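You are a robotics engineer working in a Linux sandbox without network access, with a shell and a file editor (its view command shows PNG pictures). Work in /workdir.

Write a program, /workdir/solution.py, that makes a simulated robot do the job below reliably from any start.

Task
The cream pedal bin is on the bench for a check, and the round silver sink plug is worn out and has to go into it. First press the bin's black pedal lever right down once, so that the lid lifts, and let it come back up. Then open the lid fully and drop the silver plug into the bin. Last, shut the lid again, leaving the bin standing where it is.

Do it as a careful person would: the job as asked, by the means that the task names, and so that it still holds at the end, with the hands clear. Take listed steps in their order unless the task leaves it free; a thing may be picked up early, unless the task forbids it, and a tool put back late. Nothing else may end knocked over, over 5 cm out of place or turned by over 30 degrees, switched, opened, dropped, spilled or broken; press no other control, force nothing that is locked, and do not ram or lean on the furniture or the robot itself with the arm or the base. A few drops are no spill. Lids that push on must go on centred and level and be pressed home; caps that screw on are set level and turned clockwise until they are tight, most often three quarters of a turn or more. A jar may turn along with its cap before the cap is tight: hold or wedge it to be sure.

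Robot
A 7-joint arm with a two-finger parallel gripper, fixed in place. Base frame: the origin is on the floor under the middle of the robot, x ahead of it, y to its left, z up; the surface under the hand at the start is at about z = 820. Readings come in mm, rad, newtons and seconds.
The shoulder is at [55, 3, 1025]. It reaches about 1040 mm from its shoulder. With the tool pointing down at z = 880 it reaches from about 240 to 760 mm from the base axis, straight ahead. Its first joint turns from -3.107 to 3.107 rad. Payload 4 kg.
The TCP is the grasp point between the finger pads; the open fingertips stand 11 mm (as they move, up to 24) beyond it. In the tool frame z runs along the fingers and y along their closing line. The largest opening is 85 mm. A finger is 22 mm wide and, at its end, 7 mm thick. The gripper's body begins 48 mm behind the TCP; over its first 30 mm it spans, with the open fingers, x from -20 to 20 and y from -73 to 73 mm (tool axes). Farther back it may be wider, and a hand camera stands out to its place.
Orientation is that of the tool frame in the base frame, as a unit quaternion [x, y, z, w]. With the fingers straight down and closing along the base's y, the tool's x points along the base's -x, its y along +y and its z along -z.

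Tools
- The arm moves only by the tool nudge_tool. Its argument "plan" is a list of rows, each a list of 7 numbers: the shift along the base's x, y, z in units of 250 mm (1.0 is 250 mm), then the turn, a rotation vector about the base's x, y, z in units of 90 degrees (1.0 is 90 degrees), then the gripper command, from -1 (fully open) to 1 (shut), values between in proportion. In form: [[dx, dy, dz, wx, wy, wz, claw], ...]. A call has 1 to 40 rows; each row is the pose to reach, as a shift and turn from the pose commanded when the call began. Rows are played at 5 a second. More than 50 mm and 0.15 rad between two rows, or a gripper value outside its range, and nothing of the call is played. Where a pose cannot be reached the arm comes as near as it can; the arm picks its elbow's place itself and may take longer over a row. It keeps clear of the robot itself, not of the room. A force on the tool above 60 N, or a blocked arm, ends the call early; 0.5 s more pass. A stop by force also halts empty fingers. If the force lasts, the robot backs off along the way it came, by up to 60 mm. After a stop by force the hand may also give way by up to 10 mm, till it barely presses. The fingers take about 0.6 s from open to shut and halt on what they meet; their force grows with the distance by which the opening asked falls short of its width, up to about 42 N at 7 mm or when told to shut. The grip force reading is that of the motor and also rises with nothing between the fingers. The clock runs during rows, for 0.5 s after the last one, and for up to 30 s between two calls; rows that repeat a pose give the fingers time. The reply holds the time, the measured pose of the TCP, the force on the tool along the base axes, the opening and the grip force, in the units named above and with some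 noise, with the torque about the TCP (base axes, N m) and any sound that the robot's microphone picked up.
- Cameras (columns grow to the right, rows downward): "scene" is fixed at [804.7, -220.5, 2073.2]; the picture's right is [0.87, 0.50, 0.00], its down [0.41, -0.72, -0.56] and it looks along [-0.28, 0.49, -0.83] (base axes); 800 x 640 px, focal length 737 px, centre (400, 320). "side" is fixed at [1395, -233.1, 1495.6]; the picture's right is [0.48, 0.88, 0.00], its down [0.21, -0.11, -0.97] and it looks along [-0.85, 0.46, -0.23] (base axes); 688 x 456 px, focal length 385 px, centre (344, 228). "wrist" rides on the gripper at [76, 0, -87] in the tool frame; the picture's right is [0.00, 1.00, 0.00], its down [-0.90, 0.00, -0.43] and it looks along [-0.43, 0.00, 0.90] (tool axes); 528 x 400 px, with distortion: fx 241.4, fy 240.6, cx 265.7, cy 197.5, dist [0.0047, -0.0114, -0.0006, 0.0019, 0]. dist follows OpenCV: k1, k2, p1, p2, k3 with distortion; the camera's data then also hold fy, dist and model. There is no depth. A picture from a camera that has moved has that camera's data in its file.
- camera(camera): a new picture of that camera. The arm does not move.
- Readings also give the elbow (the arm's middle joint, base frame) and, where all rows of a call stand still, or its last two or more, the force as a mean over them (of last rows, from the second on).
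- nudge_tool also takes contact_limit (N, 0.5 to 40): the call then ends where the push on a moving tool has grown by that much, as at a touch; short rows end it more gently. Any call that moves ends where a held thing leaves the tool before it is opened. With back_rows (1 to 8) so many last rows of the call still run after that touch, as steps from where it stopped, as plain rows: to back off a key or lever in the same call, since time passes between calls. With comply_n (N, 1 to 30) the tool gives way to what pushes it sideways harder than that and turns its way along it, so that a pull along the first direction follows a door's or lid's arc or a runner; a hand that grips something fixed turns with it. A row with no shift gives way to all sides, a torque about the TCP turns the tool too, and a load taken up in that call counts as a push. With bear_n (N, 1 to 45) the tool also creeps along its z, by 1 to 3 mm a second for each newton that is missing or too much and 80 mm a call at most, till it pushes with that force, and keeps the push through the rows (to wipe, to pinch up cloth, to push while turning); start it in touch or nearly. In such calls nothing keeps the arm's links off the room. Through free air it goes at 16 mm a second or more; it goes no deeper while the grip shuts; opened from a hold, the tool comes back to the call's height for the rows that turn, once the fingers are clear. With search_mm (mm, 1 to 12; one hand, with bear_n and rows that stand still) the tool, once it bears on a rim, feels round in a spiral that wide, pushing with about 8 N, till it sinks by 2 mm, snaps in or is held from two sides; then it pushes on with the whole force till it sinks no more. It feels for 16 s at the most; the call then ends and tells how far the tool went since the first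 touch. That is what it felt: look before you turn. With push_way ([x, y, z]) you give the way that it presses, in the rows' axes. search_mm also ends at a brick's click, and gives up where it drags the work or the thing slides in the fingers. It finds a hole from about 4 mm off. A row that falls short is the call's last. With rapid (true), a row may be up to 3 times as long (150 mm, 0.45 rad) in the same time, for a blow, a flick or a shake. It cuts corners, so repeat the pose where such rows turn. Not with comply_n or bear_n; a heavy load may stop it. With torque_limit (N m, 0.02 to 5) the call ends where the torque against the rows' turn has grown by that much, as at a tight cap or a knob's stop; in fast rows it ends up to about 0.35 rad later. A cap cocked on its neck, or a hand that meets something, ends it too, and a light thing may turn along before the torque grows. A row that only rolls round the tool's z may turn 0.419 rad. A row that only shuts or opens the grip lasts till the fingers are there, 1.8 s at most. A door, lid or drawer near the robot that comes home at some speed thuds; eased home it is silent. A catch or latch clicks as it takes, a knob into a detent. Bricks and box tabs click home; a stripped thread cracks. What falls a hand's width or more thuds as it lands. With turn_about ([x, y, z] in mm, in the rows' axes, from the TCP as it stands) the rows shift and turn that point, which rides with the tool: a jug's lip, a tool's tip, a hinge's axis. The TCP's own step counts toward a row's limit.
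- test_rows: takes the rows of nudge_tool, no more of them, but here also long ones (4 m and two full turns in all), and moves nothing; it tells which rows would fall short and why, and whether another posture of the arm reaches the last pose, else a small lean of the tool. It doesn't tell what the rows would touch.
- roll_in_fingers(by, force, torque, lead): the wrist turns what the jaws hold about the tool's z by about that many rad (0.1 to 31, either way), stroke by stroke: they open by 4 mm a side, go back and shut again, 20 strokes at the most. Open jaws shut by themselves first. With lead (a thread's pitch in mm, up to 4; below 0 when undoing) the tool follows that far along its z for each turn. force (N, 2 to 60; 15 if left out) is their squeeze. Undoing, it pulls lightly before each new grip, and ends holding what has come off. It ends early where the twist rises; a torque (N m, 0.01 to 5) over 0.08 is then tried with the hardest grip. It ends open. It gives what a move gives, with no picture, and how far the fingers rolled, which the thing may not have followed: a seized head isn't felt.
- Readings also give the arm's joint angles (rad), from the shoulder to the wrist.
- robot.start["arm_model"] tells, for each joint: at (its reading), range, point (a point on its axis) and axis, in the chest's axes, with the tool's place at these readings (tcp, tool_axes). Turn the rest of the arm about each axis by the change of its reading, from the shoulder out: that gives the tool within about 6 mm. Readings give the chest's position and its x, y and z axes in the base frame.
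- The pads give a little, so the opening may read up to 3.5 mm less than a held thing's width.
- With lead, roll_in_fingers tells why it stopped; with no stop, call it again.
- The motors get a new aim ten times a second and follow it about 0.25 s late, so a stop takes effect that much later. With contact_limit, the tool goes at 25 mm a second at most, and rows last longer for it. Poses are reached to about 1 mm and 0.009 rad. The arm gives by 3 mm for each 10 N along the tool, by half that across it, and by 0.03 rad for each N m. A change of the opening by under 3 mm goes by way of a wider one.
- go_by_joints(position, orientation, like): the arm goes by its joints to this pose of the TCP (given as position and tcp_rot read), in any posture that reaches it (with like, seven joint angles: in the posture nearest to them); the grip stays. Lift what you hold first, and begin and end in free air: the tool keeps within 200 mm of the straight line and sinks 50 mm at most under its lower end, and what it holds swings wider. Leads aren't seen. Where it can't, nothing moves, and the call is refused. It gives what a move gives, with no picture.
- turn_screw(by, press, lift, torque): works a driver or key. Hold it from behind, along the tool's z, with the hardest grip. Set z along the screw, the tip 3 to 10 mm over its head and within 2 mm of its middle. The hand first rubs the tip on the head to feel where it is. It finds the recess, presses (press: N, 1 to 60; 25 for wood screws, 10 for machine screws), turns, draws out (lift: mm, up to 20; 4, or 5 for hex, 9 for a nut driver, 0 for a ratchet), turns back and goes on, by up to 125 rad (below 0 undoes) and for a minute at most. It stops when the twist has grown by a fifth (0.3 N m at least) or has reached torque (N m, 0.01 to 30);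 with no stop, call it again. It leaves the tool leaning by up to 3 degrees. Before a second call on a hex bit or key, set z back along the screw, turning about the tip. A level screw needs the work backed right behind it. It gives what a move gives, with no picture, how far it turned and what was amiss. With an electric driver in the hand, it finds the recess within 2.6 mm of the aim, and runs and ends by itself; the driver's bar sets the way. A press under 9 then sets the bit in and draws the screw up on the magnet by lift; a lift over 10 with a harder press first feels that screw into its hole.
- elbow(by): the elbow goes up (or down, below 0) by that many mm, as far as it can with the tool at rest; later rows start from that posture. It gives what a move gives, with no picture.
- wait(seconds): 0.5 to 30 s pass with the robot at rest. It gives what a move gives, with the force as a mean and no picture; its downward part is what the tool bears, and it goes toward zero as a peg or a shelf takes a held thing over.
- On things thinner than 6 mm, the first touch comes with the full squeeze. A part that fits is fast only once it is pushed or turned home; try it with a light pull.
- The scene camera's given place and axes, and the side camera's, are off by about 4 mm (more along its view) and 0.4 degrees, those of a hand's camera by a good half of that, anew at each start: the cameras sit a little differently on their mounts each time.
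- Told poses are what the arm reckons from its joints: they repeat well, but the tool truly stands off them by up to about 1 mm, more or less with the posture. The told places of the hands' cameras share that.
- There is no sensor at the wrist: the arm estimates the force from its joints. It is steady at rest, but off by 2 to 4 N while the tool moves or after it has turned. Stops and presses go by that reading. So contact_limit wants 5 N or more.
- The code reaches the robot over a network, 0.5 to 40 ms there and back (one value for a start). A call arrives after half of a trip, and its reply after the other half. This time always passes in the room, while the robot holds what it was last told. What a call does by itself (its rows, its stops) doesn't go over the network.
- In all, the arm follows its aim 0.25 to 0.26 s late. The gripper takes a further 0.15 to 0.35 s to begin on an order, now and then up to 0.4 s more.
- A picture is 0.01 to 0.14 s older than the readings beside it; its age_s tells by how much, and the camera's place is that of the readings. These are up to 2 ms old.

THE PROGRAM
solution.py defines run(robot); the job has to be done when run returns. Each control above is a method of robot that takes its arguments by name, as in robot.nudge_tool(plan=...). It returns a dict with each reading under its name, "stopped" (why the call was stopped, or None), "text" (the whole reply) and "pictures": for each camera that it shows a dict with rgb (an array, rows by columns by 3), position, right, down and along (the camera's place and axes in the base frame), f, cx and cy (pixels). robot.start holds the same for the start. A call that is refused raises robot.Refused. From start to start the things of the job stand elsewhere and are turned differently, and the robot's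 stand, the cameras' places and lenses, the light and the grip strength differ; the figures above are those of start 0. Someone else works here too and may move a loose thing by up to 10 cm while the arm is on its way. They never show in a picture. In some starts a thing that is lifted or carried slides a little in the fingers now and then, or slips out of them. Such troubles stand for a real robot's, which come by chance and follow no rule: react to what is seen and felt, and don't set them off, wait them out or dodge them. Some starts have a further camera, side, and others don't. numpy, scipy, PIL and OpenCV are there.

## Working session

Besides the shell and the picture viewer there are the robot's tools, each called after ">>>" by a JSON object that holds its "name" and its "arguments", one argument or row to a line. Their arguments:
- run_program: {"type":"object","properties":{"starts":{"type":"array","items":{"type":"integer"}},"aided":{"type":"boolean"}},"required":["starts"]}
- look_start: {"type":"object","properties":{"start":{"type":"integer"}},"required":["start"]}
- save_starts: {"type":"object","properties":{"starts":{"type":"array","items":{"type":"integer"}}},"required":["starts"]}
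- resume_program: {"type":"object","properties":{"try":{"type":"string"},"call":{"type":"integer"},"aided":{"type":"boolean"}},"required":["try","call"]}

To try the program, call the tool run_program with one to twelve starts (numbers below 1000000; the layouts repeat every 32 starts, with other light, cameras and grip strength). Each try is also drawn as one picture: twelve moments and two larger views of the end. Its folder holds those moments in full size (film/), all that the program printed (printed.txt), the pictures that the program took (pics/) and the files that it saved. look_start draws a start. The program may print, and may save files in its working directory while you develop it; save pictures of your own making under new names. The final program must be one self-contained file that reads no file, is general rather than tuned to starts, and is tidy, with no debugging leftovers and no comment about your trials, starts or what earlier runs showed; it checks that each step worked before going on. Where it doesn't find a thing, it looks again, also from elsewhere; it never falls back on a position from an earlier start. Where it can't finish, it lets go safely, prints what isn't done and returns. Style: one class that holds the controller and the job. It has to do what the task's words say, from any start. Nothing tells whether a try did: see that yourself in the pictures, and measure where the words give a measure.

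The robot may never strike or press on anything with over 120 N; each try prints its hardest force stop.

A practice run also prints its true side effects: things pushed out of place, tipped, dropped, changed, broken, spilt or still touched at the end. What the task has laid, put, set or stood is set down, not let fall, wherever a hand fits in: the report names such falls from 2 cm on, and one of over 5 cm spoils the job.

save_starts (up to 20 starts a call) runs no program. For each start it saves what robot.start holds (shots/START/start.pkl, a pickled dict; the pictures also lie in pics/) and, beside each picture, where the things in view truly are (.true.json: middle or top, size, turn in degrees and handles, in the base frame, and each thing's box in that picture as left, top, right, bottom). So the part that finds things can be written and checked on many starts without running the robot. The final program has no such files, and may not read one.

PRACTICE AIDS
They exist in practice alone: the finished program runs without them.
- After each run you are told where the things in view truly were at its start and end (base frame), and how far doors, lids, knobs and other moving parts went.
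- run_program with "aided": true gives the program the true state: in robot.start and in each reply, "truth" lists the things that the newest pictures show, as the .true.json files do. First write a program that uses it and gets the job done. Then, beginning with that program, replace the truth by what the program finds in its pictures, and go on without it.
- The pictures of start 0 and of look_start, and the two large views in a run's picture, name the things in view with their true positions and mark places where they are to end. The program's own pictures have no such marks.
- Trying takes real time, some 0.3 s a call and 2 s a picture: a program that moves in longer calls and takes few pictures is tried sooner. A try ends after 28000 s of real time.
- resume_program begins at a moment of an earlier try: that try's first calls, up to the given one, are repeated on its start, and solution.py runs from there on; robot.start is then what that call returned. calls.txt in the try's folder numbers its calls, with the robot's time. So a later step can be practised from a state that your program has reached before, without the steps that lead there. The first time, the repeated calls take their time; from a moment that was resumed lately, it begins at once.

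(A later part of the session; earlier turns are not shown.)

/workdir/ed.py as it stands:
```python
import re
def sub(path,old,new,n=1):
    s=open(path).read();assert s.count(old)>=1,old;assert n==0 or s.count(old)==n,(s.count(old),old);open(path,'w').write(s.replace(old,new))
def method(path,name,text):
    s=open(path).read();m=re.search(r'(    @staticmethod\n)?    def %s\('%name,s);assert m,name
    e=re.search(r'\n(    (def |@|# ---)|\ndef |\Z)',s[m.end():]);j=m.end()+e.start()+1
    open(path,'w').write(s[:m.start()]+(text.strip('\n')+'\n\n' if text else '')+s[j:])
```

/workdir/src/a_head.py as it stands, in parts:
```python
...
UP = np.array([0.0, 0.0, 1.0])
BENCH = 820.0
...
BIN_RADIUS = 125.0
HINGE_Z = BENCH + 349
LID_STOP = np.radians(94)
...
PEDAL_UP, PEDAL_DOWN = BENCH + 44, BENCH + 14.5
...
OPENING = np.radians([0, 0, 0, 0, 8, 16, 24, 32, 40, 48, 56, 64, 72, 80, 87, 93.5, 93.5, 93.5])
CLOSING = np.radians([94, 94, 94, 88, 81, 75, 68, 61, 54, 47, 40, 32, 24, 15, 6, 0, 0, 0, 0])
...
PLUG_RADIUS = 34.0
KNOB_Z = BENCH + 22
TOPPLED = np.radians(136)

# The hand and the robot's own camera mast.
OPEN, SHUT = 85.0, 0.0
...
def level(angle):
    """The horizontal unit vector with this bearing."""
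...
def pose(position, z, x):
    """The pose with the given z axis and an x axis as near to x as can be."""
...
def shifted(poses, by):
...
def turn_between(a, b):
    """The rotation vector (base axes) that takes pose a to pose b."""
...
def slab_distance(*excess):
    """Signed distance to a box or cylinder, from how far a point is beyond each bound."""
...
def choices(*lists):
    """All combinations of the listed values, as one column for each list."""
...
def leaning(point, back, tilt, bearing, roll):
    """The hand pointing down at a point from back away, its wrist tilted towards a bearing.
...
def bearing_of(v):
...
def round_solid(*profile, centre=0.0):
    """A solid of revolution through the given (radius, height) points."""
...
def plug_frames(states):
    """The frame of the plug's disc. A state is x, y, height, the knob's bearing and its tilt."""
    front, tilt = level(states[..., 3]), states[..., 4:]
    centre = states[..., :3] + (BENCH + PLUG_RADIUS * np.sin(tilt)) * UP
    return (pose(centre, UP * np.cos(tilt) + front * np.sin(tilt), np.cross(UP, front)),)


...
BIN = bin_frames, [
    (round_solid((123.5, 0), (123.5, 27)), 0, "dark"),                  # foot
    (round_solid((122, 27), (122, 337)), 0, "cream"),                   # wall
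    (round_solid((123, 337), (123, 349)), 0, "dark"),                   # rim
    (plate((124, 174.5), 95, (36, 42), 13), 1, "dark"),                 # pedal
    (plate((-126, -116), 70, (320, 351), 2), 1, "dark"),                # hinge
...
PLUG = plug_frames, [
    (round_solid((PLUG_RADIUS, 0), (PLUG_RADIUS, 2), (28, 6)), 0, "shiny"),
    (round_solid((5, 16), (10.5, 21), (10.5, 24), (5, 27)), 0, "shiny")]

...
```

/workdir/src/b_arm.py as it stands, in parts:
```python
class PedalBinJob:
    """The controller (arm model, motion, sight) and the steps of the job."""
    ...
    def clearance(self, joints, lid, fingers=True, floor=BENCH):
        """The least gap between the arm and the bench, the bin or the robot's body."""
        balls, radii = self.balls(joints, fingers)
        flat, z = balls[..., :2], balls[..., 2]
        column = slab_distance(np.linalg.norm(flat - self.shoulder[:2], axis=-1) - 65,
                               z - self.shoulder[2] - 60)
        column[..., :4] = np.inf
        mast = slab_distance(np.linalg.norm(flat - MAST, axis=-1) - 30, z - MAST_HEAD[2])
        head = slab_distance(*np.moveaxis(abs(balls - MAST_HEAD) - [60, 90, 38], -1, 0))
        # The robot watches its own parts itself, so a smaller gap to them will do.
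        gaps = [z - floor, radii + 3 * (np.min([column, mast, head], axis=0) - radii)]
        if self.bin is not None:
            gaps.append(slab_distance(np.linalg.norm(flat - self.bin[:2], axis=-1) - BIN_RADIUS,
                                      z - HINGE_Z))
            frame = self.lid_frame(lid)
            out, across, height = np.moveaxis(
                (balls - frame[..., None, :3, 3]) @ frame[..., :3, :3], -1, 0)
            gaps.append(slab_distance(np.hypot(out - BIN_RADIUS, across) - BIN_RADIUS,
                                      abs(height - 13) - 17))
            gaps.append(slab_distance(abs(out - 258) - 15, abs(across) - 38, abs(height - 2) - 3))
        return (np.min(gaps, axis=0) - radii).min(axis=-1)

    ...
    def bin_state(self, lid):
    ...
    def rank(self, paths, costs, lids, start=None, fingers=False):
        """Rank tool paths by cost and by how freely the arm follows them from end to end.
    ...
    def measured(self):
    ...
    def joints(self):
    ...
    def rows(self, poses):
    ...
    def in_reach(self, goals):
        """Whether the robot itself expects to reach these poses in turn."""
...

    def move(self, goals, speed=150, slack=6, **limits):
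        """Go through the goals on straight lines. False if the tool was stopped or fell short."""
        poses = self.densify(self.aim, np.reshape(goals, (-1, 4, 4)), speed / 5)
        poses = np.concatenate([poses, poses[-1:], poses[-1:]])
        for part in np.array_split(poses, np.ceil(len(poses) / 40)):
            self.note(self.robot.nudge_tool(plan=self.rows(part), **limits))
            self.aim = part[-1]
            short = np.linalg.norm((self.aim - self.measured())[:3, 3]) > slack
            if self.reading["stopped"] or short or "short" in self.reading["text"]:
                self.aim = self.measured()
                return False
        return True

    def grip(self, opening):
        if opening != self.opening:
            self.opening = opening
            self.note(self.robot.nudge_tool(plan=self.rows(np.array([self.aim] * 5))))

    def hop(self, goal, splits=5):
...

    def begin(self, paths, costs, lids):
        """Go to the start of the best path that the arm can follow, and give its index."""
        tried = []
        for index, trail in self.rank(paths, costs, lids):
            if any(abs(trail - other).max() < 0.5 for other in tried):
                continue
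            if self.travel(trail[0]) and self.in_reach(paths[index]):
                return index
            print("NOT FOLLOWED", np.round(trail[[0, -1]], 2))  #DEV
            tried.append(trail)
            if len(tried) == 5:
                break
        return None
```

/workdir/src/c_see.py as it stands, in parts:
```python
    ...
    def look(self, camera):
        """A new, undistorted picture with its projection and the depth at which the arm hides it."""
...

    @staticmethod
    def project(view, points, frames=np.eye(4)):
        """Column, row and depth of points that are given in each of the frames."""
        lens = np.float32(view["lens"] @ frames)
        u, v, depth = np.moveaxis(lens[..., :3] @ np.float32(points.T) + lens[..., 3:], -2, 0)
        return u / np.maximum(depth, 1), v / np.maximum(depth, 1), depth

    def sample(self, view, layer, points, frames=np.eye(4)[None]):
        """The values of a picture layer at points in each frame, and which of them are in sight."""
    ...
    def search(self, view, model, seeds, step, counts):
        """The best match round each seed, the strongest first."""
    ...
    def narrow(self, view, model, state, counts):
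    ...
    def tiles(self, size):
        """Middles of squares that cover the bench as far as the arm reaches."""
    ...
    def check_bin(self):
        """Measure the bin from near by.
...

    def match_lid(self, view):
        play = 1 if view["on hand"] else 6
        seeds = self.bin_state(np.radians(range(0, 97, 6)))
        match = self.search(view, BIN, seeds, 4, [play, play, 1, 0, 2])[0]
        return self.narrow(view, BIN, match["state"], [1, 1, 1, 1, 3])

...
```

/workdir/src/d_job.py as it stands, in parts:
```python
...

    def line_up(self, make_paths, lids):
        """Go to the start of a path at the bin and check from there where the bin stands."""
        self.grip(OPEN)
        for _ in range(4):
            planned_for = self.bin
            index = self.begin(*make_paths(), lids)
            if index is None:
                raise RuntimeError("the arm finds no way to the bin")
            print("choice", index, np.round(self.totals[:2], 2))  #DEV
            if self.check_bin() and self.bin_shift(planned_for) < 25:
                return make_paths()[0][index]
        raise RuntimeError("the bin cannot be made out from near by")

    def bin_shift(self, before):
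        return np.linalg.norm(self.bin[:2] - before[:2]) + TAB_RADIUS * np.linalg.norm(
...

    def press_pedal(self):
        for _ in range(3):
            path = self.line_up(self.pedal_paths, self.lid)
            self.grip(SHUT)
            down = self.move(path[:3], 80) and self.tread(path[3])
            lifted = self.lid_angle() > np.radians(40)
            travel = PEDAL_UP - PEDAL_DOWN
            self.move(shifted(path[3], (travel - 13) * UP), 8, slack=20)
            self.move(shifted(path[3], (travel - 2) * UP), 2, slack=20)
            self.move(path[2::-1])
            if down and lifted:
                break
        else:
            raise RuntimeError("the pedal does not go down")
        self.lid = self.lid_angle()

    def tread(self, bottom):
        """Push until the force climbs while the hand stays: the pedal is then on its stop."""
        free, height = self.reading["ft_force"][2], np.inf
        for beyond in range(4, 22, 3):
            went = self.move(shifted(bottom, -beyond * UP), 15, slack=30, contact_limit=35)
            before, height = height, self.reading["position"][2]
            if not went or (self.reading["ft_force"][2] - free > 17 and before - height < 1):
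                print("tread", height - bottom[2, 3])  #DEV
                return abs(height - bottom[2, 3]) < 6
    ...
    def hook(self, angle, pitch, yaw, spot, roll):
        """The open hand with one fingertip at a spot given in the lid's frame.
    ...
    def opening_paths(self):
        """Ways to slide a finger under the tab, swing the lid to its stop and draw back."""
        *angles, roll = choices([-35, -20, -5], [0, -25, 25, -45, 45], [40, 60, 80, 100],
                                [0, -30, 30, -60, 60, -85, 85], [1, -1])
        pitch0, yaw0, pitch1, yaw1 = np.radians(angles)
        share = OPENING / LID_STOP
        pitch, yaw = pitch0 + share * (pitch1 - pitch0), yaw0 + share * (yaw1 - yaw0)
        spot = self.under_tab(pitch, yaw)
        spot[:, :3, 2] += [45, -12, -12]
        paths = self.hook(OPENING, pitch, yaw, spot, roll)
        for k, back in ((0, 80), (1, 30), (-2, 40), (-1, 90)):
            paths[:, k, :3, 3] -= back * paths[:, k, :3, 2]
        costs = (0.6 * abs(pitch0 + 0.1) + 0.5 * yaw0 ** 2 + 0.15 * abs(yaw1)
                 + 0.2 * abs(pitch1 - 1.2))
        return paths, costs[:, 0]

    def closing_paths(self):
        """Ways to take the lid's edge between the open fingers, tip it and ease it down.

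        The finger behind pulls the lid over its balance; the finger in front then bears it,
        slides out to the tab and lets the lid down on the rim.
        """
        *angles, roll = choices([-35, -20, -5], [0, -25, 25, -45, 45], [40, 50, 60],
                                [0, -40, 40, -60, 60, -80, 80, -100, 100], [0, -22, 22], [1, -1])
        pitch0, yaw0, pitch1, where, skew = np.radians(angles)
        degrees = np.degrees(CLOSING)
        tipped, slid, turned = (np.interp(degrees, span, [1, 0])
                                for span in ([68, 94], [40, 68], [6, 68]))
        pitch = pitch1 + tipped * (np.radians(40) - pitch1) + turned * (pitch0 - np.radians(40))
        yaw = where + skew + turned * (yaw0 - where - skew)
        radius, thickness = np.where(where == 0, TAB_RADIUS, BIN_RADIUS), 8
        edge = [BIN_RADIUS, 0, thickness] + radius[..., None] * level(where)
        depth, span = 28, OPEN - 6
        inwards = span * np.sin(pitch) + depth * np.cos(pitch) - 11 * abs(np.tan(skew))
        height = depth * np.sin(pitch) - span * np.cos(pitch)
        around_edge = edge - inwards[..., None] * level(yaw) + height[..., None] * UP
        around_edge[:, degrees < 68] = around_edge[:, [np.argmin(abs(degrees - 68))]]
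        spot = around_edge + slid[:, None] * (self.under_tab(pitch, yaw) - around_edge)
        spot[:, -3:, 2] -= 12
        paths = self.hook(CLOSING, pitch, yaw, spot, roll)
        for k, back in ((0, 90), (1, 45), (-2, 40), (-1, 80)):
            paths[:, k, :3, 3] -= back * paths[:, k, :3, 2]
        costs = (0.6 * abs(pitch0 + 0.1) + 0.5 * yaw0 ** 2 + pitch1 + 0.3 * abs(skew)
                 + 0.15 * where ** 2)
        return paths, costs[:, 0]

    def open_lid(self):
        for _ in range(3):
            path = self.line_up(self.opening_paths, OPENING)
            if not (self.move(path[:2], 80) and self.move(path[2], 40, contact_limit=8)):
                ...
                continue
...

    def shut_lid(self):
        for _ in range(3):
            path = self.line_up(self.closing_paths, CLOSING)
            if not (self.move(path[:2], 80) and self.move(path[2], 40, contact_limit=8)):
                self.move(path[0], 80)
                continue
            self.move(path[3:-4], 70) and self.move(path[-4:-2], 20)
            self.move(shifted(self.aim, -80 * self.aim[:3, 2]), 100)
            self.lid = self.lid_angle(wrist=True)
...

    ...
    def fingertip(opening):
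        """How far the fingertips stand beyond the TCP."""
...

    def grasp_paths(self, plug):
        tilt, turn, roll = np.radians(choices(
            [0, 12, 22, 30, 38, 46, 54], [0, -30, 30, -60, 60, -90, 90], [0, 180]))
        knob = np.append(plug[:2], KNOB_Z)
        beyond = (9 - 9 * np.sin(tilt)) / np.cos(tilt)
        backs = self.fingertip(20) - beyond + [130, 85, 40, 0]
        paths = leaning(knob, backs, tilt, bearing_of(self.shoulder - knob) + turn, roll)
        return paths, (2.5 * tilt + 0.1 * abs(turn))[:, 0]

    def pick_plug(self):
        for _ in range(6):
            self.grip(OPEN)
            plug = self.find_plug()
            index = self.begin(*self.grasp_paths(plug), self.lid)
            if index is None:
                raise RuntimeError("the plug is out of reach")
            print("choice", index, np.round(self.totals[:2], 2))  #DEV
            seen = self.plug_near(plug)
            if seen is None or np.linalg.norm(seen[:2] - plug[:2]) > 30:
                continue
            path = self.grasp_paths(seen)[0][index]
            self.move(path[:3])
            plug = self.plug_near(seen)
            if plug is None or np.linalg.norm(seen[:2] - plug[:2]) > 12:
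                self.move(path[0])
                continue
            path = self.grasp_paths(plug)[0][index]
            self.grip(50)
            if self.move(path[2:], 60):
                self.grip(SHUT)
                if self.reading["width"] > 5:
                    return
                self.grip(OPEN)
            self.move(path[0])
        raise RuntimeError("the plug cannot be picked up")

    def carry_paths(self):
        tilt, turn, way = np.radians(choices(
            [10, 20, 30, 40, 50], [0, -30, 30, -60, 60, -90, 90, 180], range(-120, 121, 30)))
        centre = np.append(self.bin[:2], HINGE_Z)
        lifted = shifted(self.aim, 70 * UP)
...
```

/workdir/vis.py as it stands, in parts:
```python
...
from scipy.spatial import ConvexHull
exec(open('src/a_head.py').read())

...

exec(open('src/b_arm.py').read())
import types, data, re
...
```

```bash
cd /workdir && for s in 0 2 5 13; do echo == $s; grep -A4 "^tread" runs/009_start$s/log.txt | sed 's/q \[[^]]*\]//' | cut -c1-170; done; grep -c thud runs/009_start*/log.txt; sed 's/q \[[^]]*\]//' runs/009_start3/log.txt | tail -32 | cut -c1-170
```

```text
== 0
tread 0.117733785680457
   26.0 [660.9, 59.6, 883.6] F [-2.41, -1.64, 8.44] w 0.0    [14.2, [681.0, 222.0, 992.0]] []
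   32.5 [661.1, 59.7, 889.7] F [0.65, -1.41, 2.84] w 0.0   thud [-0.0, [681.0, 222.0, 992.0]] []
   34.4 [655.0, 12.9, 991.3] F [-0.91, -0.97, 1.04] w 0.0    [-0.0, [681.0, 222.0, 992.0]] []
   36.8 [655.0, 13.0, 991.2] F [-0.9, -0.74, 1.03] w 84.8    [-0.0, [681.0, 222.0, 992.0]] []
== 2
tread 0.3177337856805025
   30.5 [494.8, 155.3, 881.2] F [-4.78, -0.05, 6.85] w 0.0    [20.2, [646.0, 97.0, 992.0]] []
   37.0 [494.5, 155.5, 889.9] F [-0.62, -0.27, 1.42] w 0.0   thud [-0.0, [646.0, 97.0, 992.0]] []
   39.0 [460.5, 188.3, 991.5] F [-1.88, 0.26, -1.14] w 0.0    [-0.0, [646.0, 97.0, 992.0]] []
   41.3 [460.5, 188.3, 991.4] F [-0.73, 0.37, -1.09] w 85.3    [-0.0, [646.0, 97.0, 992.0]] []
== 5
tread 0.017733785680547953
   33.0 [629.8, 264.2, 883.8] F [-7.13, -1.11, 8.13] w 0.0    [13.5, [749.0, 152.0, 992.0]] []
   39.5 [630.5, 263.7, 889.5] F [-3.43, -0.97, 2.16] w 0.0   thud [-0.0, [749.0, 152.0, 992.0]] []
   41.5 [595.7, 296.2, 991.5] F [-1.9, 0.53, -1.5] w 0.0    [-0.0, [749.0, 152.0, 992.0]] []
   43.9 [595.8, 296.1, 991.4] F [-1.79, 0.06, -1.65] w 85.0    [-0.0, [749.0, 152.0, 992.0]] []
== 13
tread 0.7177337856804797
   29.6 [322.1, 542.5, 882.9] F [-2.29, -2.78, 6.64] w 0.0    [18.2, [480.0, 583.0, 992.0]] []
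   36.1 [322.0, 542.4, 890.5] F [-1.8, -2.08, 3.53] w 0.0   thud [-0.0, [480.0, 583.0, 992.0]] []
   38.0 [276.5, 530.2, 991.4] F [0.1, 0.02, -0.53] w 0.0    [-0.0, [480.0, 583.0, 992.0]] []
   40.4 [276.5, 530.2, 991.2] F [0.16, 1.1, -0.35] w 84.8    [-0.0, [480.0, 583.0, 992.0]] []
runs/009_start0/log.txt:3
runs/009_start1/log.txt:1
runs/009_start13/log.txt:3
runs/009_start17/log.txt:1
runs/009_start2/log.txt:2
runs/009_start3/log.txt:2
runs/009_start5/log.txt:2
runs/009_start7/log.txt:2
runs/009_start9/log.txt:1
   74.4 [785.9, -312.3, 1447.8] F [-0.39, 2.08, 0.62] w 85.3    [86.7, [802.0, -180.0, 992.0]] []
   76.5 [789.4, -340.7, 1443.2] F [-0.72, 1.39, 1.96] w 85.3    [94.0, [802.0, -180.0, 992.0]] []
   78.4 [730.8, -272.7, 1452.8] F [-2.07, 0.11, 0.47] w 85.3    [94.0, [802.0, -180.0, 992.0]] []
{'name': 'plug', 'centre': [455.0, 154.0, 833.0], 'size': [68.0, 68.0, 27.0], 'yaw': -93.0, 'tilt': 0, 'foot_top_z': [820.0, 847.0], 'handles': [[455.0, 154.0, 842.0]]}
route [29.6 29.6 44.   3.8]
   81.2 [652.1, -72.4, 1347.7] F [-2.2, 2.0, 0.2] w 85.3    [94.0, [802.0, -180.0, 992.0]] []
   83.0 [550.8, 83.4, 1119.4] F [-3.0, 0.4, -0.7] w 85.3    [94.0, [802.0, -180.0, 992.0]] []
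   85.0 [454.9, 153.9, 986.6] F [-4.3, 1.3, 0.8] w 85.3    [94.0, [802.0, -180.0, 992.0]] []
choice 0 [0.22 0.25]
[455.0, 154.0, 833.0]
   87.0 [454.6, 154.1, 896.5] F [-4.98, 1.23, -1.67] w 85.3    [94.0, [802.0, -180.0, 992.0]] []
[455.0, 154.0, 833.0]
   88.9 [454.4, 154.3, 897.4] F [-5.38, 1.63, -1.67] w 50.4    [94.0, [802.0, -180.0, 992.0]] []
   90.8 [455.0, 154.0, 857.0] F [-3.77, 1.04, -0.34] w 50.4    [94.0, [802.0, -180.0, 992.0]] []
   92.7 [455.0, 153.9, 857.0] F [-3.79, 0.69, -0.42] w 20.4    [94.0, [802.0, -180.0, 992.0]] []
   94.8 [454.7, 153.9, 927.0] F [-4.63, 1.53, -1.86] w 20.4    [94.0, [802.0, -180.0, 992.0]] []
carry 318 [1.63 1.63]
   101.8 [783.3, -175.6, 1255.7] F [-2.95, -0.28, 0.36] w 20.4    [94.0, [802.0, -180.0, 992.0]] []
   103.7 [783.9, -176.1, 1166.5] F [-1.03, -0.91, 1.27] w 20.4    [94.0, [802.0, -180.0, 992.0]] []
   105.6 [783.9, -176.9, 1165.0] F [-0.83, -0.82, 0.25] w 39.7   thud [94.0, [798.0, -178.0, 992.0]] []
   107.1 [783.0, -175.5, 1255.1] F [-2.58, 0.09, -0.43] w 39.9    [94.0, [798.0, -178.0, 992.0]] []
   109.4 [783.1, -175.6, 1254.7] F [-2.75, 0.57, -0.74] w 85.3    [94.0, [798.0, -178.0, 992.0]] []
route [37.7 20.3 20.3  2.4]
   112.6 [769.2, -147.3, 1358.5] F [-4.0, 0.4, -0.2] w 85.3    [94.0, [798.0, -178.0, 992.0]] []
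   114.3 [784.2, -109.7, 1399.6] F [-3.9, 1.6, -0.2] w 85.3    [94.0, [798.0, -178.0, 992.0]] []
   116.4 [704.5, -274.5, 1411.3] F [-3.5, 2.0, 0.4] w 85.3    [94.0, [798.0, -178.0, 992.0]] []
choice 1960 [1.69 1.69]
   118.2 [737.2, -294.5, 1393.1] F [-3.19, 0.98, 0.4] w 85.3    [94.0, [798.0, -178.0, 992.0]] []
   120.9 [772.1, -316.2, 1374.2] F [-0.39, 0.52, 1.19] w 85.3    [94.0, [798.0, -178.0, 992.0]] []
   128.2 [768.2, -43.1, 1239.6] F [3.29, 0.63, -0.92] w 85.3    [5.5, [798.0, -178.0, 992.0]] []
   131.5 [767.2, -36.8, 1200.0] F [2.75, -1.07, 0.95] w 85.3    [-0.0, [798.0, -178.0, 992.0]] []
   133.4 [720.3, 27.1, 1207.4] F [2.91, 1.08, 0.59] w 85.3    [-0.0, [798.0, -178.0, 992.0]] []
```

```bash
cd /workdir && python - <<'EOF'
from ed import *
sub('src/a_head.py','''    (round_solid((PLUG_RADIUS, 0), (PLUG_RADIUS, 2), (28, 6)), 0, "shiny"),
    (round_solid((5, 16), (10.5, 21), (10.5, 24), (5, 27)), 0, "shiny")]''','''    (round_solid((PLUG_RADIUS, -1), (PLUG_RADIUS, 1), (28, 4)), 0, "shiny"),
    (round_solid((5, 12), (10, 16), (10, 20.5), (5, 24.5)), 0, "shiny")]''')
sub('src/a_head.py','''    centre = states[..., :3] + (BENCH + PLUG_RADIUS * np.sin(tilt)) * UP
''','''    on_rim = PLUG_RADIUS * abs(np.sin(tilt)) + np.maximum(2.5 * np.cos(tilt), -np.cos(tilt))
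    on_knob = 7 * abs(np.sin(tilt)) - 24.5 * np.cos(tilt)
    centre = states[..., :3] + (BENCH + np.maximum(on_rim, on_knob)) * UP
''')
sub('src/a_head.py','KNOB_Z = BENCH + 22\nTOPPLED = np.radians(136)\n','''KNOB_HEIGHT = 19.5
# How it can lie, as the knob's bearing and tilt: upright, on its knob, or on knob and rim.
PLUG_RESTS = np.radians([(0, 0), (0, 180)] + [(bearing, 138) for bearing in range(0, 360, 20)])
''')
s=open('src/c_see.py').read()
s=s[:s.index('    def match_lid')]+'''    def see_lid(self, cameras):
        """Read the lid's angle from the picture in which the lid stands out best."""
        readings = []
        for camera in cameras:
            view = self.look(camera)
            play = 1 if view["on hand"] else 6
            seeds = self.bin_state(np.radians(range(0, 97, 6)))
            matches = self.search(view, BIN, seeds, 4, [play, play, 1, 0, 2])
            match = self.narrow(view, BIN, matches[0]["state"], [1, 1, 1, 1, 3])
            lead = matches[0]["evidence"] - matches[len(matches) // 2]["evidence"]
            print("see_lid", camera, round(lead), match)  #DEV
            if match["share"] > 0.42 and lead > 40:
                readings.append((lead, match["state"][4]))
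        if readings:
            angle = max(readings)[1]
            self.lid = 0.0 if angle < np.radians(3) else LID_STOP if angle > np.pi / 2 else angle
        return bool(readings)

    def check_lid(self, cameras):
        if not self.see_lid(cameras):
            self.stand_back(bearing_of(self.bin[:2] - self.shoulder[:2]))
            if not self.see_lid(["wrist"] + self.fixed_cameras):
                raise RuntimeError("the lid cannot be seen")

    # ---------------------------------------------------------------- seeing the plug

    def match_plug(self, view, places, span):
        """The best match of the plug within span of one of the places, or None."""
        for rests, turns in ((PLUG_RESTS[:1], 0), (PLUG_RESTS, 1)):
            seeds = [[*place, 0, *rest] for place in places for rest in rests]
            matches = self.search(view, PLUG, seeds, 3, [span // 3, span // 3, 0, 0, 0])[:12]
            matches = [self.narrow(view, PLUG, match["state"], [1, 1, 0, turns, turns])
                       for match in matches]
            matches = [match for match in matches if self.looks_like_plug(view, match)]
            best = max(matches, key=lambda match: match["evidence"], default=None)
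            print("match_plug", view["on hand"], len(rests), best)  #DEV
            if best and best["share"] > (0.52 if view["on hand"] else 0.42):
                break
        return best

    def looks_like_plug(self, view, match):
        """Whether a match is whole enough, and silver against the green of the bench."""
        ring = level(np.linspace(0, 2 * np.pi, 24, endpoint=False))
        radii = np.array([17, 22, 27, 44, 48, 52])[:, None, None]
        colours, seen = self.sample(view, view["rgb"], (radii * ring).reshape(-1, 3),
                                    plug_frames(match["state"][None])[0])
        colours, seen = colours.reshape(2, -1, 3), seen.reshape(2, -1)
        if match["evidence"] < 38 or seen.mean(axis=1).min() < 0.4:
            return False
        disc, ground = (np.median(c[s], axis=0) + 0.05 for c, s in zip(colours, seen))
        red, _, blue = np.log(disc / disc[1])
        return (disc[1] > 0.4 and -0.08 < red < 0.35 and -0.1 < blue < 0.2
                and red > np.log(ground[0] / ground[1]) + 0.01)

    def plug_near(self, plug, span):
        """The plug's state as the hand's camera sees it from near by, or None."""
        match = self.match_plug(self.look("wrist"), [plug[:2]], span)
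        return match["state"] if match and match["share"] > 0.42 else None

    def plug_shows_in_bin(self):
        """Whether something bright of the plug's size lies on the bin's black floor."""
        view = self.look("wrist")
        grid = choices(range(-110, 111, 4), range(-110, 111, 4), [0]).T[0]
        floor = grid[np.linalg.norm(grid, axis=1) < 110] + [*self.bin[:2], BENCH + 35]
        rays = view["eye"] - floor
        mouth = floor + rays * (HINGE_Z - floor[:, 2:]) / rays[:, 2:]
        colours, seen = self.sample(view, view["rgb"], floor)
        seen &= np.linalg.norm(mouth[:, :2] - self.bin[:2], axis=1) < BIN_RADIUS - 15
        grey = colours[seen].mean(axis=1)
        print("inside", len(grey), len(grey) and [np.percentile(grey, [30, 85, 92, 98]), (grey > 2 * np.percentile(grey, 30) + 0.25).sum() * 16])  #DEV
        return len(grey) > 0 and 16 * (grey > 2 * np.percentile(grey, 30) + 0.25).sum() > 1700

    # ---------------------------------------------------------------- looking round

    def stand_back(self, bearing, radius=380):
        """Raise the hand to a lookout over the bench, in this direction from the robot."""
        out, height, tilt, turn = choices([0, -80, 80, -160], [1250, 1330, 1410, 1490],
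                                          np.radians([30, 45, 60]), [0, -0.25, 0.25])
        spots = self.shoulder * [1, 1, 0] + (radius + out) * level(bearing + turn[:, 0]) + height * UP
        paths = leaning(spots[:, None], 0, tilt, bearing + turn + np.pi, 0)
        costs = abs(out) / 100 + height / 300 + tilt + 3 * abs(turn)
        return self.begin(paths, costs[:, 0], self.lid, fingers=True) is not None

    def views(self):
        """Views of the bench: first from where the arm is, then from a round of lookouts."""
        yield from map(self.look, ["scene", "wrist"] + self.fixed_cameras[1:])
        for radius, bearings in ((380, (0, 45, 90, -45, -90)), (700, (-100, -60, -20, 20, 60, 100))):
            for bearing in np.radians(bearings):
                if self.stand_back(bearing, radius):
                    yield from map(self.look, ["wrist", "scene"])

'''
open('src/c_see.py','w').write(s)
sub('src/b_arm.py','''        if self.bin is not None:
            gaps.append(slab''','''        if self.bin is None:
            # Until the bin is found, it may stand anywhere that is not close to the robot.
            gaps.append(slab_distance(430 - np.linalg.norm(flat - self.shoulder[:2], axis=-1),
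                                      z - HINGE_Z - 45))
        else:
            gaps.append(slab''')
sub('src/b_arm.py','def begin(self, paths, costs, lids):','def begin(self, paths, costs, lids, fingers=False):')
sub('src/b_arm.py','in self.rank(paths, costs, lids):','in self.rank(paths, costs, lids, fingers=fingers):')
J='src/d_job.py'
method(J,'line_up','''
    def line_up(self, make_paths, lids):
        """Go to the start of a path at the bin and check from there where the bin stands."""
        self.grip(OPEN)
        for _ in range(4):
            planned_for = self.bin
            index = self.begin(*make_paths(), lids)
            if index is None:
                raise RuntimeError("the arm finds no way to the bin")
            print("choice", index, np.round(self.totals[:2], 2))  #DEV
            if self.check_bin() and self.bin_shift(planned_for) < 25:
                return make_paths()[0][index]
        raise RuntimeError("the bin cannot be made out from near by")
''')
method(J,'press_pedal','''
    def press_pedal(self):
        """Tread the pedal right down and let it up so slowly that the lid comes home softly."""
        for _ in range(3):
            path = self.line_up(self.pedal_paths, self.lid)
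            self.grip(SHUT)
            if not self.move(path[:3], 80):
                self.move(path[0], 80)
                continue
            on_stop = self.tread(path[3])
            seen = self.see_lid(self.fixed_cameras)
            lifted = self.lid > np.radians(40 if on_stop else 62) if seen else on_stop
            travel = PEDAL_UP - PEDAL_DOWN
            if self.aim[2, 3] < path[3, 2, 3] + travel - 12:
                self.move(shifted(path[3], (travel - 12) * UP), 8, slack=20)
                self.move(shifted(path[3], (travel - 2) * UP), 1, slack=20)
            self.move(path[2::-1])
            self.check_lid(self.fixed_cameras)
            if lifted:
                return
            if on_stop:
                raise RuntimeError("the pedal goes down, but the lid does not lift")
        raise RuntimeError("the pedal does not go down")
''')
sub(J,'paths = self.hook(OPENING, pitch','paths = self.hook(np.maximum(OPENING, self.lid), pitch')
sub(J,'share = OPENING / LID_STOP','share = np.maximum(OPENING, self.lid) / LID_STOP')
sub(J,'self.hook(np.maximum(OPENING, self.lid), pitch','self.hook(share * LID_STOP, pitch')
sub(J,'paths = self.hook(CLOSING, pitch','paths = self.hook(np.minimum(CLOSING, self.lid), pitch')
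method(J,'open_lid','''
    def swing_lid(self, path, gentle_from):
        """Feel into the hold at the start of a path, follow it and draw the hand back."""
        if self.move(path[:2], 80) and self.move(path[2], 40, contact_limit=8):
            legs = (path[3], 40), (path[4:gentle_from], 80), (path[gentle_from:-2], 10)
            for goals, speed in legs:
                if not self.move(goals, speed):
                    break
        self.move(shifted(self.aim, -80 * self.aim[:3, 2]), 100)
        self.check_lid(["wrist", "scene"])

    def open_lid(self):
        for _ in range(3):
            self.swing_lid(self.line_up(self.opening_paths, np.maximum(OPENING, self.lid)), -3)
            if self.lid == LID_STOP:
                return
        raise RuntimeError("the lid does not stay fully open")
''')
method(J,'shut_lid','''
    def shut_lid(self):
        for _ in range(3):
            if self.lid > 0:
                self.swing_lid(self.line_up(self.closing_paths, np.minimum(CLOSING, self.lid)), -4)
        if self.lid > 0:
            raise RuntimeError("the lid does not shut")
''')
s=open(J).read()
s=s[:s.index('    def grasp_paths')]+'''    def grasp_paths(self, plug):
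        """Ways to take an upright plug by its knob, or an overturned one across its disc."""
        disc = plug_frames(plug)[0]
        inward = bearing_of(self.shoulder - disc[:3, 3])
        tilts, approach = [0, 12, 22, 30, 38, 46, 54], np.array([130, 85, 40, 0])
        if disc[2, 2] > 0.5:
            tilt, turn, roll = np.radians(choices(tilts, [0, -30, 30, -60, 60, -90, 90], [0, 180]))
            backs = approach + self.fingertip(20) - (9 - 9 * np.sin(tilt)) / np.cos(tilt)
            knob = disc[:3, 3] + KNOB_HEIGHT * disc[:3, 2]
            paths = leaning(knob, backs, tilt, inward + turn, roll)
        else:
            tilt, turn, roll = np.radians(choices(tilts, range(-180, 180, 10), [0, 180]))
            backs = approach + max(0, BENCH + 28 - disc[2, 3])
            paths = leaning(disc[:3, 3], backs, tilt, inward + turn, roll)
        askew = paths[:, :1, :3, 1] @ disc[:3, 2]
        return paths, (2.5 * tilt + 0.1 * abs(turn) + 40 * askew ** 2)[:, 0]

    def approach_plug(self):
        """Find the plug and bring the hand over it. Gives its state and the index of a grasp."""
        visited = []
        for view in self.views():
            match = self.match_plug(view, self.tiles(150), 75)
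            plug = match and match["state"]
            if match is None or any(np.linalg.norm(plug[:2] - spot) < 15 for spot in visited):
                continue
            visited.append(plug[:2])
            for _ in range(4):
                self.grip(OPEN)
                index = self.begin(*self.grasp_paths(plug), self.lid)
                if index is None:
                    break
                print("choice", index, np.round(self.totals[:2], 2))  #DEV
                before, plug = plug, self.plug_near(plug, 120)
                if plug is None:
                    break
                if self.plug_shift(before, plug) < 30:
                    return plug, index
        return None, None

    @staticmethod
    def plug_shift(before, after):
        change = plug_frames(after)[0] - plug_frames(before)[0]
        return np.linalg.norm(change[:, 3]) + PLUG_RADIUS * np.linalg.norm(change[:, 2])

    def take_plug(self, plug, index):
        """Close in until the plug lies where the hand aims, then grip and lift it."""
        path = self.grasp_paths(plug)[0][index]
        near = self.move(path[:3])
        for _ in range(3):
            before, plug = plug, self.plug_near(plug, 45) if near else None
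            if plug is None or self.plug_shift(before, plug) > 30:
                break
            path = self.grasp_paths(plug)[0][index]
            if self.plug_shift(before, plug) > 5:
                near = self.move(path[2], 60)
                continue
            if self.move(path[2:], 60, contact_limit=12):
                self.grip(SHUT)
                if self.holding() and self.move(shifted(self.aim, 70 * UP), 60) and self.holding():
                    return True
                self.grip(OPEN)
            break
        self.move(path[0])
        return False

    def holding(self):
        return self.opening == SHUT and self.reading["width"] > 3

    def carry_paths(self):
        """Ways from here to a spot beside the bin's mouth, over its middle and down into it."""
        tilt, turn, way, radius = choices(
            np.radians([10, 20, 30, 40, 50]), np.radians([0, -30, 30, -60, 60, -90, 90, 180]),
            np.radians(range(-120, 121, 30)), [230, 330])
        centre = np.append(self.bin[:2], HINGE_Z)
        inward = bearing_of(self.shoulder - centre)
        beside = radius[..., None] * level(bearing_of(self.aim[:3, 3] - centre) + way)
        spots = centre + beside * [[1], [0], [0]] + [[70], [70], [-10]] * UP
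        paths = [np.concatenate([self.blend(self.aim, a, 10), self.blend(a, b, 5), [c]])
                 for a, b, c in leaning(spots, 25, tilt, inward, turn)]
        return np.array(paths), (tilt + 0.6 * abs(way) + 0.2 * abs(turn) + radius / 300)[:, 0]

    def carry_plug(self):
        """Take the plug to the bin and let it go in the mouth, or else set it down again."""
        lifted = self.aim
        paths, costs = self.carry_paths()
        ranked = self.rank(paths, costs, self.lid, self.joints(), fingers=True)
        path = next((paths[i] for i, _ in ranked[:30] if self.in_reach(paths[i])), None)
        print("carry", len(ranked), ranked and ranked[0][0], np.round(self.totals[:2], 2))  #DEV
        if path is None:
            index = self.begin(paths[:, -2:], costs, self.lid, fingers=True)
            path = np.array([lifted, lifted]) if index is None else paths[index, -2:]
        if self.holding() and self.move(path[:-1], 120):
            self.move(path[-1], 80)
        if self.over_mouth(50):
            self.grip(min(OPEN, self.reading["width"] + 25))
            self.move(path[-2] if self.aim[2, 3] < path[-2, 2, 3] else self.aim)
        elif self.holding():
            come = np.argmin(np.linalg.norm((path - self.aim)[:, :3, 3], axis=1))
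            self.move([*path[:come][::-1], lifted])
            self.set_down()

    def over_mouth(self, within):
        return np.linalg.norm(self.aim[:2, 3] - self.bin[:2]) < within

    def set_down(self):
        """Lower what the hand holds until it touches, let go and rise."""
        self.move(shifted(self.aim, (BENCH + 20 - self.aim[2, 3]) * UP), 40, contact_limit=8)
        self.grip(OPEN)
        self.move(shifted(self.aim, 80 * UP))

    def plug_in_bin(self):
        """Look into the bin from where the hand is, then from right over its mouth."""
        if self.plug_shows_in_bin():
            return True
        tilt, turn = np.radians(choices([15, 25, 33, 40, 47], [0, -25, 25, -50, 50]))
        spot = np.append(self.bin[:2], HINGE_Z + 70)
        paths = leaning(spot, 25, tilt, bearing_of(self.shoulder - spot) + turn, 0)
        self.begin(paths, 2 * abs(tilt[:, 0] - 0.4), self.lid, fingers=True)
        return self.plug_shows_in_bin()

    def drop_plug(self):
        for _ in range(8):
            plug, index = self.approach_plug()
            if plug is not None and self.take_plug(plug, index):
                self.carry_plug()
            if (plug is None or self.over_mouth(BIN_RADIUS + 50)) and self.plug_in_bin():
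                return
            if plug is None:
                raise RuntimeError("the plug is not seen within reach, nor in the bin")
        raise RuntimeError("the plug cannot be brought to the bin")

    # ---------------------------------------------------------------- the whole job

    def attempt(self, step):
        """Do a step; if it fails, say why."""
        try:
            step()
            return True
        except (RuntimeError, self.robot.Refused) as trouble:
            print(f"Stopped: {trouble}.")
            return False

    def withdraw(self):
        if self.holding():
            self.set_down()
        self.grip(OPEN)
        if self.bin is not None:
            self.stand_back(bearing_of(self.bin[:2] - self.shoulder[:2]), 320)

    def run(self):
        steps = [("press the pedal", self.press_pedal), ("open the lid", self.open_lid),
                 ("drop the plug into the bin", self.drop_plug), ("shut the lid", self.shut_lid)]
        if self.attempt(self.find_bin):
            while steps and self.attempt(steps[0][1]):
                steps.pop(0)
        self.attempt(self.withdraw)
        if len(steps) > 1 and self.lid > 0 and self.attempt(self.shut_lid):
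            steps.pop()
            self.attempt(self.withdraw)
        print("Not done: " + ", ".join(name for name, _ in steps) + "." if steps else "Done.")


def run(robot):
    PedalBinJob(robot).run()
'''
open(J,'w').write(s)
method('src/b_arm.py','densify','''
    @staticmethod
    def blend(start, goal, count):
        """So many evenly spaced poses on the straight way from start to goal."""
        share = np.arange(1, count + 1)[:, None] / count
        axes = Rotation.from_rotvec(share * turn_between(start, goal)).as_matrix() @ start[:3, :3]
        return pose(start[:3, 3] + share * (goal - start)[:3, 3], axes[..., 2], axes[..., 0])
''')
method('src/b_arm.py','move','''
    def move(self, goals, speed=150, slack=6, **limits):
        """Go through the goals on straight lines. False if the tool was stopped or fell short."""
        poses = [self.aim]
        for goal in np.reshape(goals, (-1, 4, 4)):
            count = max(np.linalg.norm((goal - poses[-1])[:3, 3]) / (speed / 5),
                        np.linalg.norm(turn_between(poses[-1], goal)) / 0.12, 1)
            poses.extend(self.blend(poses[-1], goal, np.ceil(count)))
        poses = np.array(poses[1:] + 2 * poses[-1:])
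        for part in np.array_split(poses, np.ceil(len(poses) / 40)):
            self.note(self.robot.nudge_tool(plan=self.rows(part), **limits))
            self.aim = part[-1]
            short = np.linalg.norm((self.aim - self.measured())[:3, 3]) > slack
            if self.reading["stopped"] or short or "short" in self.reading["text"]:
                self.aim = self.measured()
                return False
        return True
''')
EOF
cat > src/dev.py <<'EOF'
import pickle as _pk, builtins as _b, time as _t
np.set_printoptions(suppress=True,precision=2,linewidth=200)
def _f(x):
    if isinstance(x,dict) and 'evidence' in x: return 'ev %.0f len %.0f share %.2f %s'%(x['evidence'],x['length'],x['share'],np.round(x['state']*[1,1,1,57.296,57.296],1).tolist())
    return x
def print(*a):
    with open('log.txt','a') as f: _b.print(*map(_f,a),file=f)
    if str(a[0]).startswith(('Done','Not done','Stopped')): _b.print(*a,'cpu',round(_t.process_time()))
_note=PedalBinJob.note
def note(self,r):
    _note(self,r);T={x['name']:x for x in r.get('truth') or []};self.T.update(T)
    print('  ',r['time'],r['position'],'F',r.get('mean force',r['ft_force']),'w',r['width'],'q',np.round(r['joint angles'],2).tolist(),('STOP '+r['stopped'][:120]) if r['stopped'] else '',r.get('heard',''),[(v.get('now',v['centre'])) for k,v in T.items() if k in('pedal bin lid','pedal bin','plug')] or '', [l for l in r['text'].split('\n') if 'short' in l] or '')
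PedalBinJob.note=note;PedalBinJob.T={}
class _Spy:
    def __init__(s,robot): s._r=robot;s.n=0
    def __getattr__(s,k): return getattr(s._r,k)
    def camera(s,camera):
        r=s._r.camera(camera=camera);s.n+=1;j=s.job
        import sys;tag=sys._getframe(2).f_code.co_name
        _pk.dump(dict(r,reading={k:v for k,v in j.reading.items() if k!='pictures'},T=dict(j.T),bin=j.bin,lid=j.lid,mount=j.mount_error),open(f'p{s.n:02d}_{camera}_{tag}.pkl','wb'));print('pic',s.n,camera,tag);return r
def run(robot):
    _pk.dump(dict(robot.start),open('start.pkl','wb'))
    spy=_Spy(robot);spy.job=PedalBinJob(spy);spy.job.run()
EOF
cat > mk.sh <<'EOF'
#!/bin/sh
cd /workdir
if [ "$1" = final ]; then cat src/[abcd]_*.py | grep -v '#DEV$' > solution.py; else cat src/[abcd]_*.py src/dev.py "$@" > solution.py; fi
python -c "import solution"
EOF
sh mk.sh; df -h /workdir | tail -1
```

```text
/dev/vda        252G  1.9G   80G   3% /
```

>>> {"name": "run_program", "arguments": {
  "starts": [0,9,11]
}}

```text
start 0: the program ran to its end; ended at 2098 s after 439 calls; force stops 0; side effects: none; picture: runs/010_start0/film.png
truly, at the start (base frame, mm): pedal middle [663.0, 73.0, 859.0], turned to -0.0 degrees (shut 0.0, open 6.0); pedal bin lid middle [681.0, 221.0, 1183.0], turned to -0.0 degrees (shut 0.0, open 94.0); plug middle [502.0, 639.0, 833.0], turned -146.0 degrees; pedal bin middle [681.0, 222.0, 992.0], turned -7.0 degrees; weed killer sachet middle [655.0, -109.0, 823.0], turned 13.0 degrees; sponge middle [650.0, -234.0, 836.0]
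truly, at the end (base frame, mm): pedal middle [663.0, 73.0, 859.0], turned to -0.0 degrees (shut 0.0, open 6.0); pedal bin lid middle [681.0, 221.0, 1183.0], turned to -0.0 degrees (shut 0.0, open 94.0); plug middle [502.0, 635.0, 833.0], turned -152.0 degrees; pedal bin middle [681.0, 222.0, 992.0], turned -7.0 degrees
truly, parts that move: pedal turns from 0 (shut) to 6 (open) degrees: -0 at the start, -0 to 6.5 on the way, -0 at the end; pedal bin lid turns from 0 (shut) to 94 (open) degrees: -0 at the start, -0 to 94 on the way, -0 at the end; tool drawer slides from 0 (shut) to 340 (open) mm: 0 at the start, 0 to 0 on the way, 0 at the end; spares drawer slides from 0 (shut) to 340 (open) mm: 0 at the start, 0 to 0 on the way, 0 at the end; emergency stop slides from 0 (shut) to 8 (open) mm: 0 at the start, 0 to 0 on the way, 0 at the end; belt stop button slides from 0 (shut) to 4 (open) mm: -0 at the start, -0 to -0 on the way, -0 at the end; check scale tare button slides from 0 (shut) to 2 (open) mm: -0 at the start, -0 to -0 on the way, -0 at the end; count reset button slides from 0 (shut) to 4 (open) mm: -0 at the start, -0 to -0 on the way, -0 at the end
Stopped: the plug cannot be brought to the bin. cpu 1568
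Not done: drop the plug into the bin. cpu 1572

start 9: the program ran to its end; ended at 642 s after 261 calls; force stops 0; side effects: none; picture: runs/010_start9/film.png
truly, at the start (base frame, mm): pedal middle [671.0, 41.0, 859.0], turned to -0.0 degrees (shut 0.0, open 6.0); pedal bin lid middle [728.0, 179.0, 1183.0], turned to -0.0 degrees (shut 0.0, open 94.0); plug middle [393.0, 136.0, 833.0], turned 30.0 degrees; pedal bin middle [728.0, 180.0, 992.0], turned -22.0 degrees; spares drawer middle [512.0, 168.0, 701.0], slid to 0.0 (shut 0.0, open 340.0)
truly, at the end (base frame, mm): pedal middle [671.0, 41.0, 859.0], turned to -0.0 degrees (shut 0.0, open 6.0); pedal bin lid middle [728.0, 179.0, 1183.0], turned to -0.0 degrees (shut 0.0, open 94.0); plug middle [392.0, 137.0, 833.0], turned 28.0 degrees; pedal bin middle [728.0, 180.0, 992.0], turned -22.0 degrees
truly, parts that move: pedal turns from 0 (shut) to 6 (open) degrees: -0 at the start, -0 to 6.5 on the way, -0 at the end; pedal bin lid turns from 0 (shut) to 94 (open) degrees: -0 at the start, -0 to 94 on the way, -0 at the end; spares drawer slides from 0 (shut) to 340 (open) mm: 0 at the start, 0 to 0 on the way, 0 at the end; tool drawer slides from 0 (shut) to 340 (open) mm: 0 at the start, 0 to 0 on the way, 0 at the end
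Stopped: the plug cannot be brought to the bin. cpu 250
Not done: drop the plug into the bin. cpu 255

start 11: the program ran to its end; ended at 569 s after 232 calls; force stops 0; side effects: none; picture: runs/010_start11/film.png
truly, at the start (base frame, mm): pedal middle [588.0, 277.0, 859.0], turned to -0.0 degrees (shut 0.0, open 6.0); pedal bin lid middle [542.0, 419.0, 1183.0], turned to -0.0 degrees (shut 0.0, open 94.0); plug middle [482.0, 717.0, 833.0], turned -162.0 degrees; pedal bin middle [542.0, 420.0, 992.0], turned 18.0 degrees
truly, at the end (base frame, mm): pedal middle [588.0, 277.0, 859.0], turned to -0.0 degrees (shut 0.0, open 6.0); pedal bin lid middle [542.0, 419.0, 1183.0], turned to -0.0 degrees (shut 0.0, open 94.0); plug middle [413.0, 692.0, 833.0], turned -147.0 degrees; pedal bin middle [542.0, 420.0, 992.0], turned 18.0 degrees
truly, parts that move: pedal turns from 0 (shut) to 6 (open) degrees: -0 at the start, -0 to 6.5 on the way, -0 at the end; pedal bin lid turns from 0 (shut) to 94 (open) degrees: -0 at the start, -0 to 94 on the way, -0 at the end; tool drawer slides from 0 (shut) to 340 (open) mm: 0 at the start, 0 to 0 on the way, 0 at the end; spares drawer slides from 0 (shut) to 340 (open) mm: 0 at the start, 0 to 0 on the way, 0 at the end; check scale tare button slides from 0 (shut) to 2 (open) mm: -0 at the start, -0 to -0 on the way, -0 at the end; emergency stop slides from 0 (shut) to 8 (open) mm: 0 at the start, 0 to 0 on the way, 0 at the end; belt direction switch turns from 0 (shut) to 60 (open) degrees: 0 at the start, 0 to 0 on the way, 0 at the end
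Stopped: the plug cannot be brought to the bin. cpu 225
Not done: drop the plug into the bin. cpu 229
```

```bash
cd /workdir; sed 's/q \[[^]]*\]//' runs/010_start0/log.txt | cut -c1-190 | grep -v "^   .* w [0-9.]* *$" | head -75; sed 's/q \[[^]]*\]//' runs/010_start9/log.txt | grep -m1 -A22 "plug_near" | cut -c1-200
```

```text
pic 1 scene views
find_bin ev 941 len 2010 share 0.67 [683.8, 223.3, -1.9, -97.0, 0.0]
route [174.4  33.9  39.5  10. ]
choice 66 [1.17 1.2 ]
pic 2 wrist check_bin
check_bin ev 367 len 657 share 0.76 [677.1, 222.4, 0.0, -97.0, 0.0]
   25.4 [657.4, 62.0, 860.9] F [-1.98, -0.18, 7.22] w 0.0   click  
tread 0.017733785680547953
pic 3 scene see_lid
see_lid scene 525 ev 1158 len 2186 share 0.73 [683.4, 222.8, -0.9, -97.0, 68.2]
pic 4 side see_lid
see_lid side 337 ev 1028 len 2385 share 0.63 [685.8, 222.3, -2.3, -97.3, 68.4]
pic 5 scene see_lid
see_lid scene 604 ev 953 len 1932 share 0.69 [683.6, 223.8, -3.7, -96.8, 1.4]
pic 6 side see_lid
see_lid side 400 ev 1137 len 2156 share 0.73 [685.6, 222.2, -2.0, -96.8, 0.1]
route [39.6 39.6 64.7  4.3]
choice 637 [0.85 0.88]
pic 7 wrist check_bin
check_bin ev 523 len 930 share 0.77 [680.1, 221.4, -2.5, -96.6, 0.0]
pic 8 wrist see_lid
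see_lid wrist 256 ev 283 len 555 share 0.71 [680.7, 222.1, -1.0, -97.0, 93.9]
pic 9 scene see_lid
see_lid scene 452 ev 1193 len 2294 share 0.72 [683.7, 223.1, 0.0, -96.8, 93.6]
pic 10 scene views
match_plug False 1 None
match_plug False 20 None
pic 11 wrist views
match_plug True 1 ev 50 len 266 share 0.39 [500.5, 638.1, 0.0, 0.0, 0.0]
match_plug True 20 ev 69 len 195 share 0.55 [418.0, 1073.1, 0.0, 310.1, 136.0]
pic 12 side views
match_plug False 1 ev 45 len 199 share 0.42 [514.0, 633.6, 0.0, 0.0, 0.0]
route [24.6 24.6 37.3  4.2]
choice 28 [1.11 1.17]
pic 13 wrist plug_near
match_plug True 1 ev 114 len 276 share 0.61 [502.0, 638.1, 0.0, 0.0, 0.0]
pic 14 wrist plug_near
match_plug True 1 ev 131 len 276 share 0.67 [502.0, 638.1, 0.0, 0.0, 0.0]
carry 0 [] [1.11 1.17]
   168.0 [498.2, 632.8, 859.0] F [0.7, -2.7, 1.4] w 20.8  STOP stopped in row 12: the force on the tool changed by as much as was asked; the commanded pose now lies on the row's line,   
pic 15 scene views
match_plug False 1 None
match_plug False 20 ev 47 len 162 share 0.49 [507.5, 865.6, 0.0, 298.3, 141.0]
route [ -1.9 -14.3 -14.3   3. ]
choice 470 [11.58 11.63]
pic 16 wrist plug_near
match_plug True 1 None
match_plug True 20 None
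pic 17 wrist views
match_plug True 1 None
match_plug True 20 None
pic 18 side views
match_plug False 1 None
match_plug False 20 ev 41 len 196 share 0.41 [708.0, 654.1, 0.0, -3.4, 139.0]
route [-14.4 -14.4 -14.4   2.3]
choice 462 [4.58 4.66]
pic 19 wrist plug_near
match_plug True 1 None
match_plug True 20 None
route [-15.3 -15.3 169.7   6.2]
pic 20 wrist views
match_plug True 1 None
match_plug True 20 ev 42 len 205 share 0.41 [727.0, 480.6, 0.0, 186.5, 138.0]
route [169.6   9.7   9.7   5.7]
choice 318 [2.03 2.05]
pic 21 wrist plug_near
match_plug True 1 None
match_plug True 20 None
pic 22 scene views
match_plug False 1 None
match_plug False 20 ev 55 len 201 share 0.47 [497.5, 860.1, 0.0, 304.2, 140.5]
route [  9.7   9.7 174.5   4.7]
pic 23 wrist views
match_plug True 1 ev 84 len 258 share 0.53 [503.5, 636.6, 0.0, 0.0, 0.0]
route [173.3  37.3  37.3   3.7]
pic 11 wrist plug_near
match_plug True 1 ev 113 len 271 share 0.61 [390.9, 135.2, 0.0, 0.0, 0.0]
route [39.  39.  44.   1.3]
   126.9 [448.6, 177.4, 1090.9] F [-0.8, -1.3, -2.2] w 85.1     
   127.8 [429.0, 195.8, 1085.9] F [1.0, -0.7, -2.1] w 85.1     
   129.0 [391.2, 134.3, 986.6] F [0.2, -1.5, -3.0] w 85.1     
choice 0 [0.29 0.37]
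   130.0 [391.4, 134.8, 987.0] F [0.04, -1.47, -2.75] w 85.1     
pic 12 wrist plug_near
match_plug True 1 ev 124 len 273 share 0.65 [390.9, 135.2, 0.0, 0.0, 0.0]
   132.0 [390.9, 135.4, 897.4] F [0.1, -0.87, -3.02] w 85.1     
   133.0 [390.9, 135.4, 897.6] F [0.26, -1.1, -2.97] w 85.1     
pic 13 wrist plug_near
match_plug True 1 ev 102 len 268 share 0.58 [390.9, 135.2, 0.0, 0.0, 0.0]
   135.8 [390.8, 135.2, 857.2] F [-0.73, -0.35, 0.39] w 85.1     
   138.3 [390.9, 135.2, 857.4] F [-0.36, -0.65, 1.05] w 20.5     
   140.4 [390.8, 135.3, 927.6] F [-1.08, 0.63, 0.78] w 20.5     
carry 0 [] [0.29 0.37]
   142.2 [390.8, 135.3, 927.4] F [-0.35, 1.01, 0.51] w 20.5     
   143.3 [390.8, 135.3, 927.4] F [-0.26, 0.93, 0.37] w 20.5     
   144.4 [390.8, 135.3, 927.4] F [-0.27, 0.83, 0.36] w 20.5     
   148.2 [391.1, 135.3, 857.5] F [0.7, -1.1, 0.2] w 20.5  STOP stopped in row 10: the force on the tool changed by as much as was asked; the commanded pose now lies on the row's line,   
   150.9 [391.1, 135.3, 857.5] F [0.75, -0.96, -0.49] w 84.7     
```

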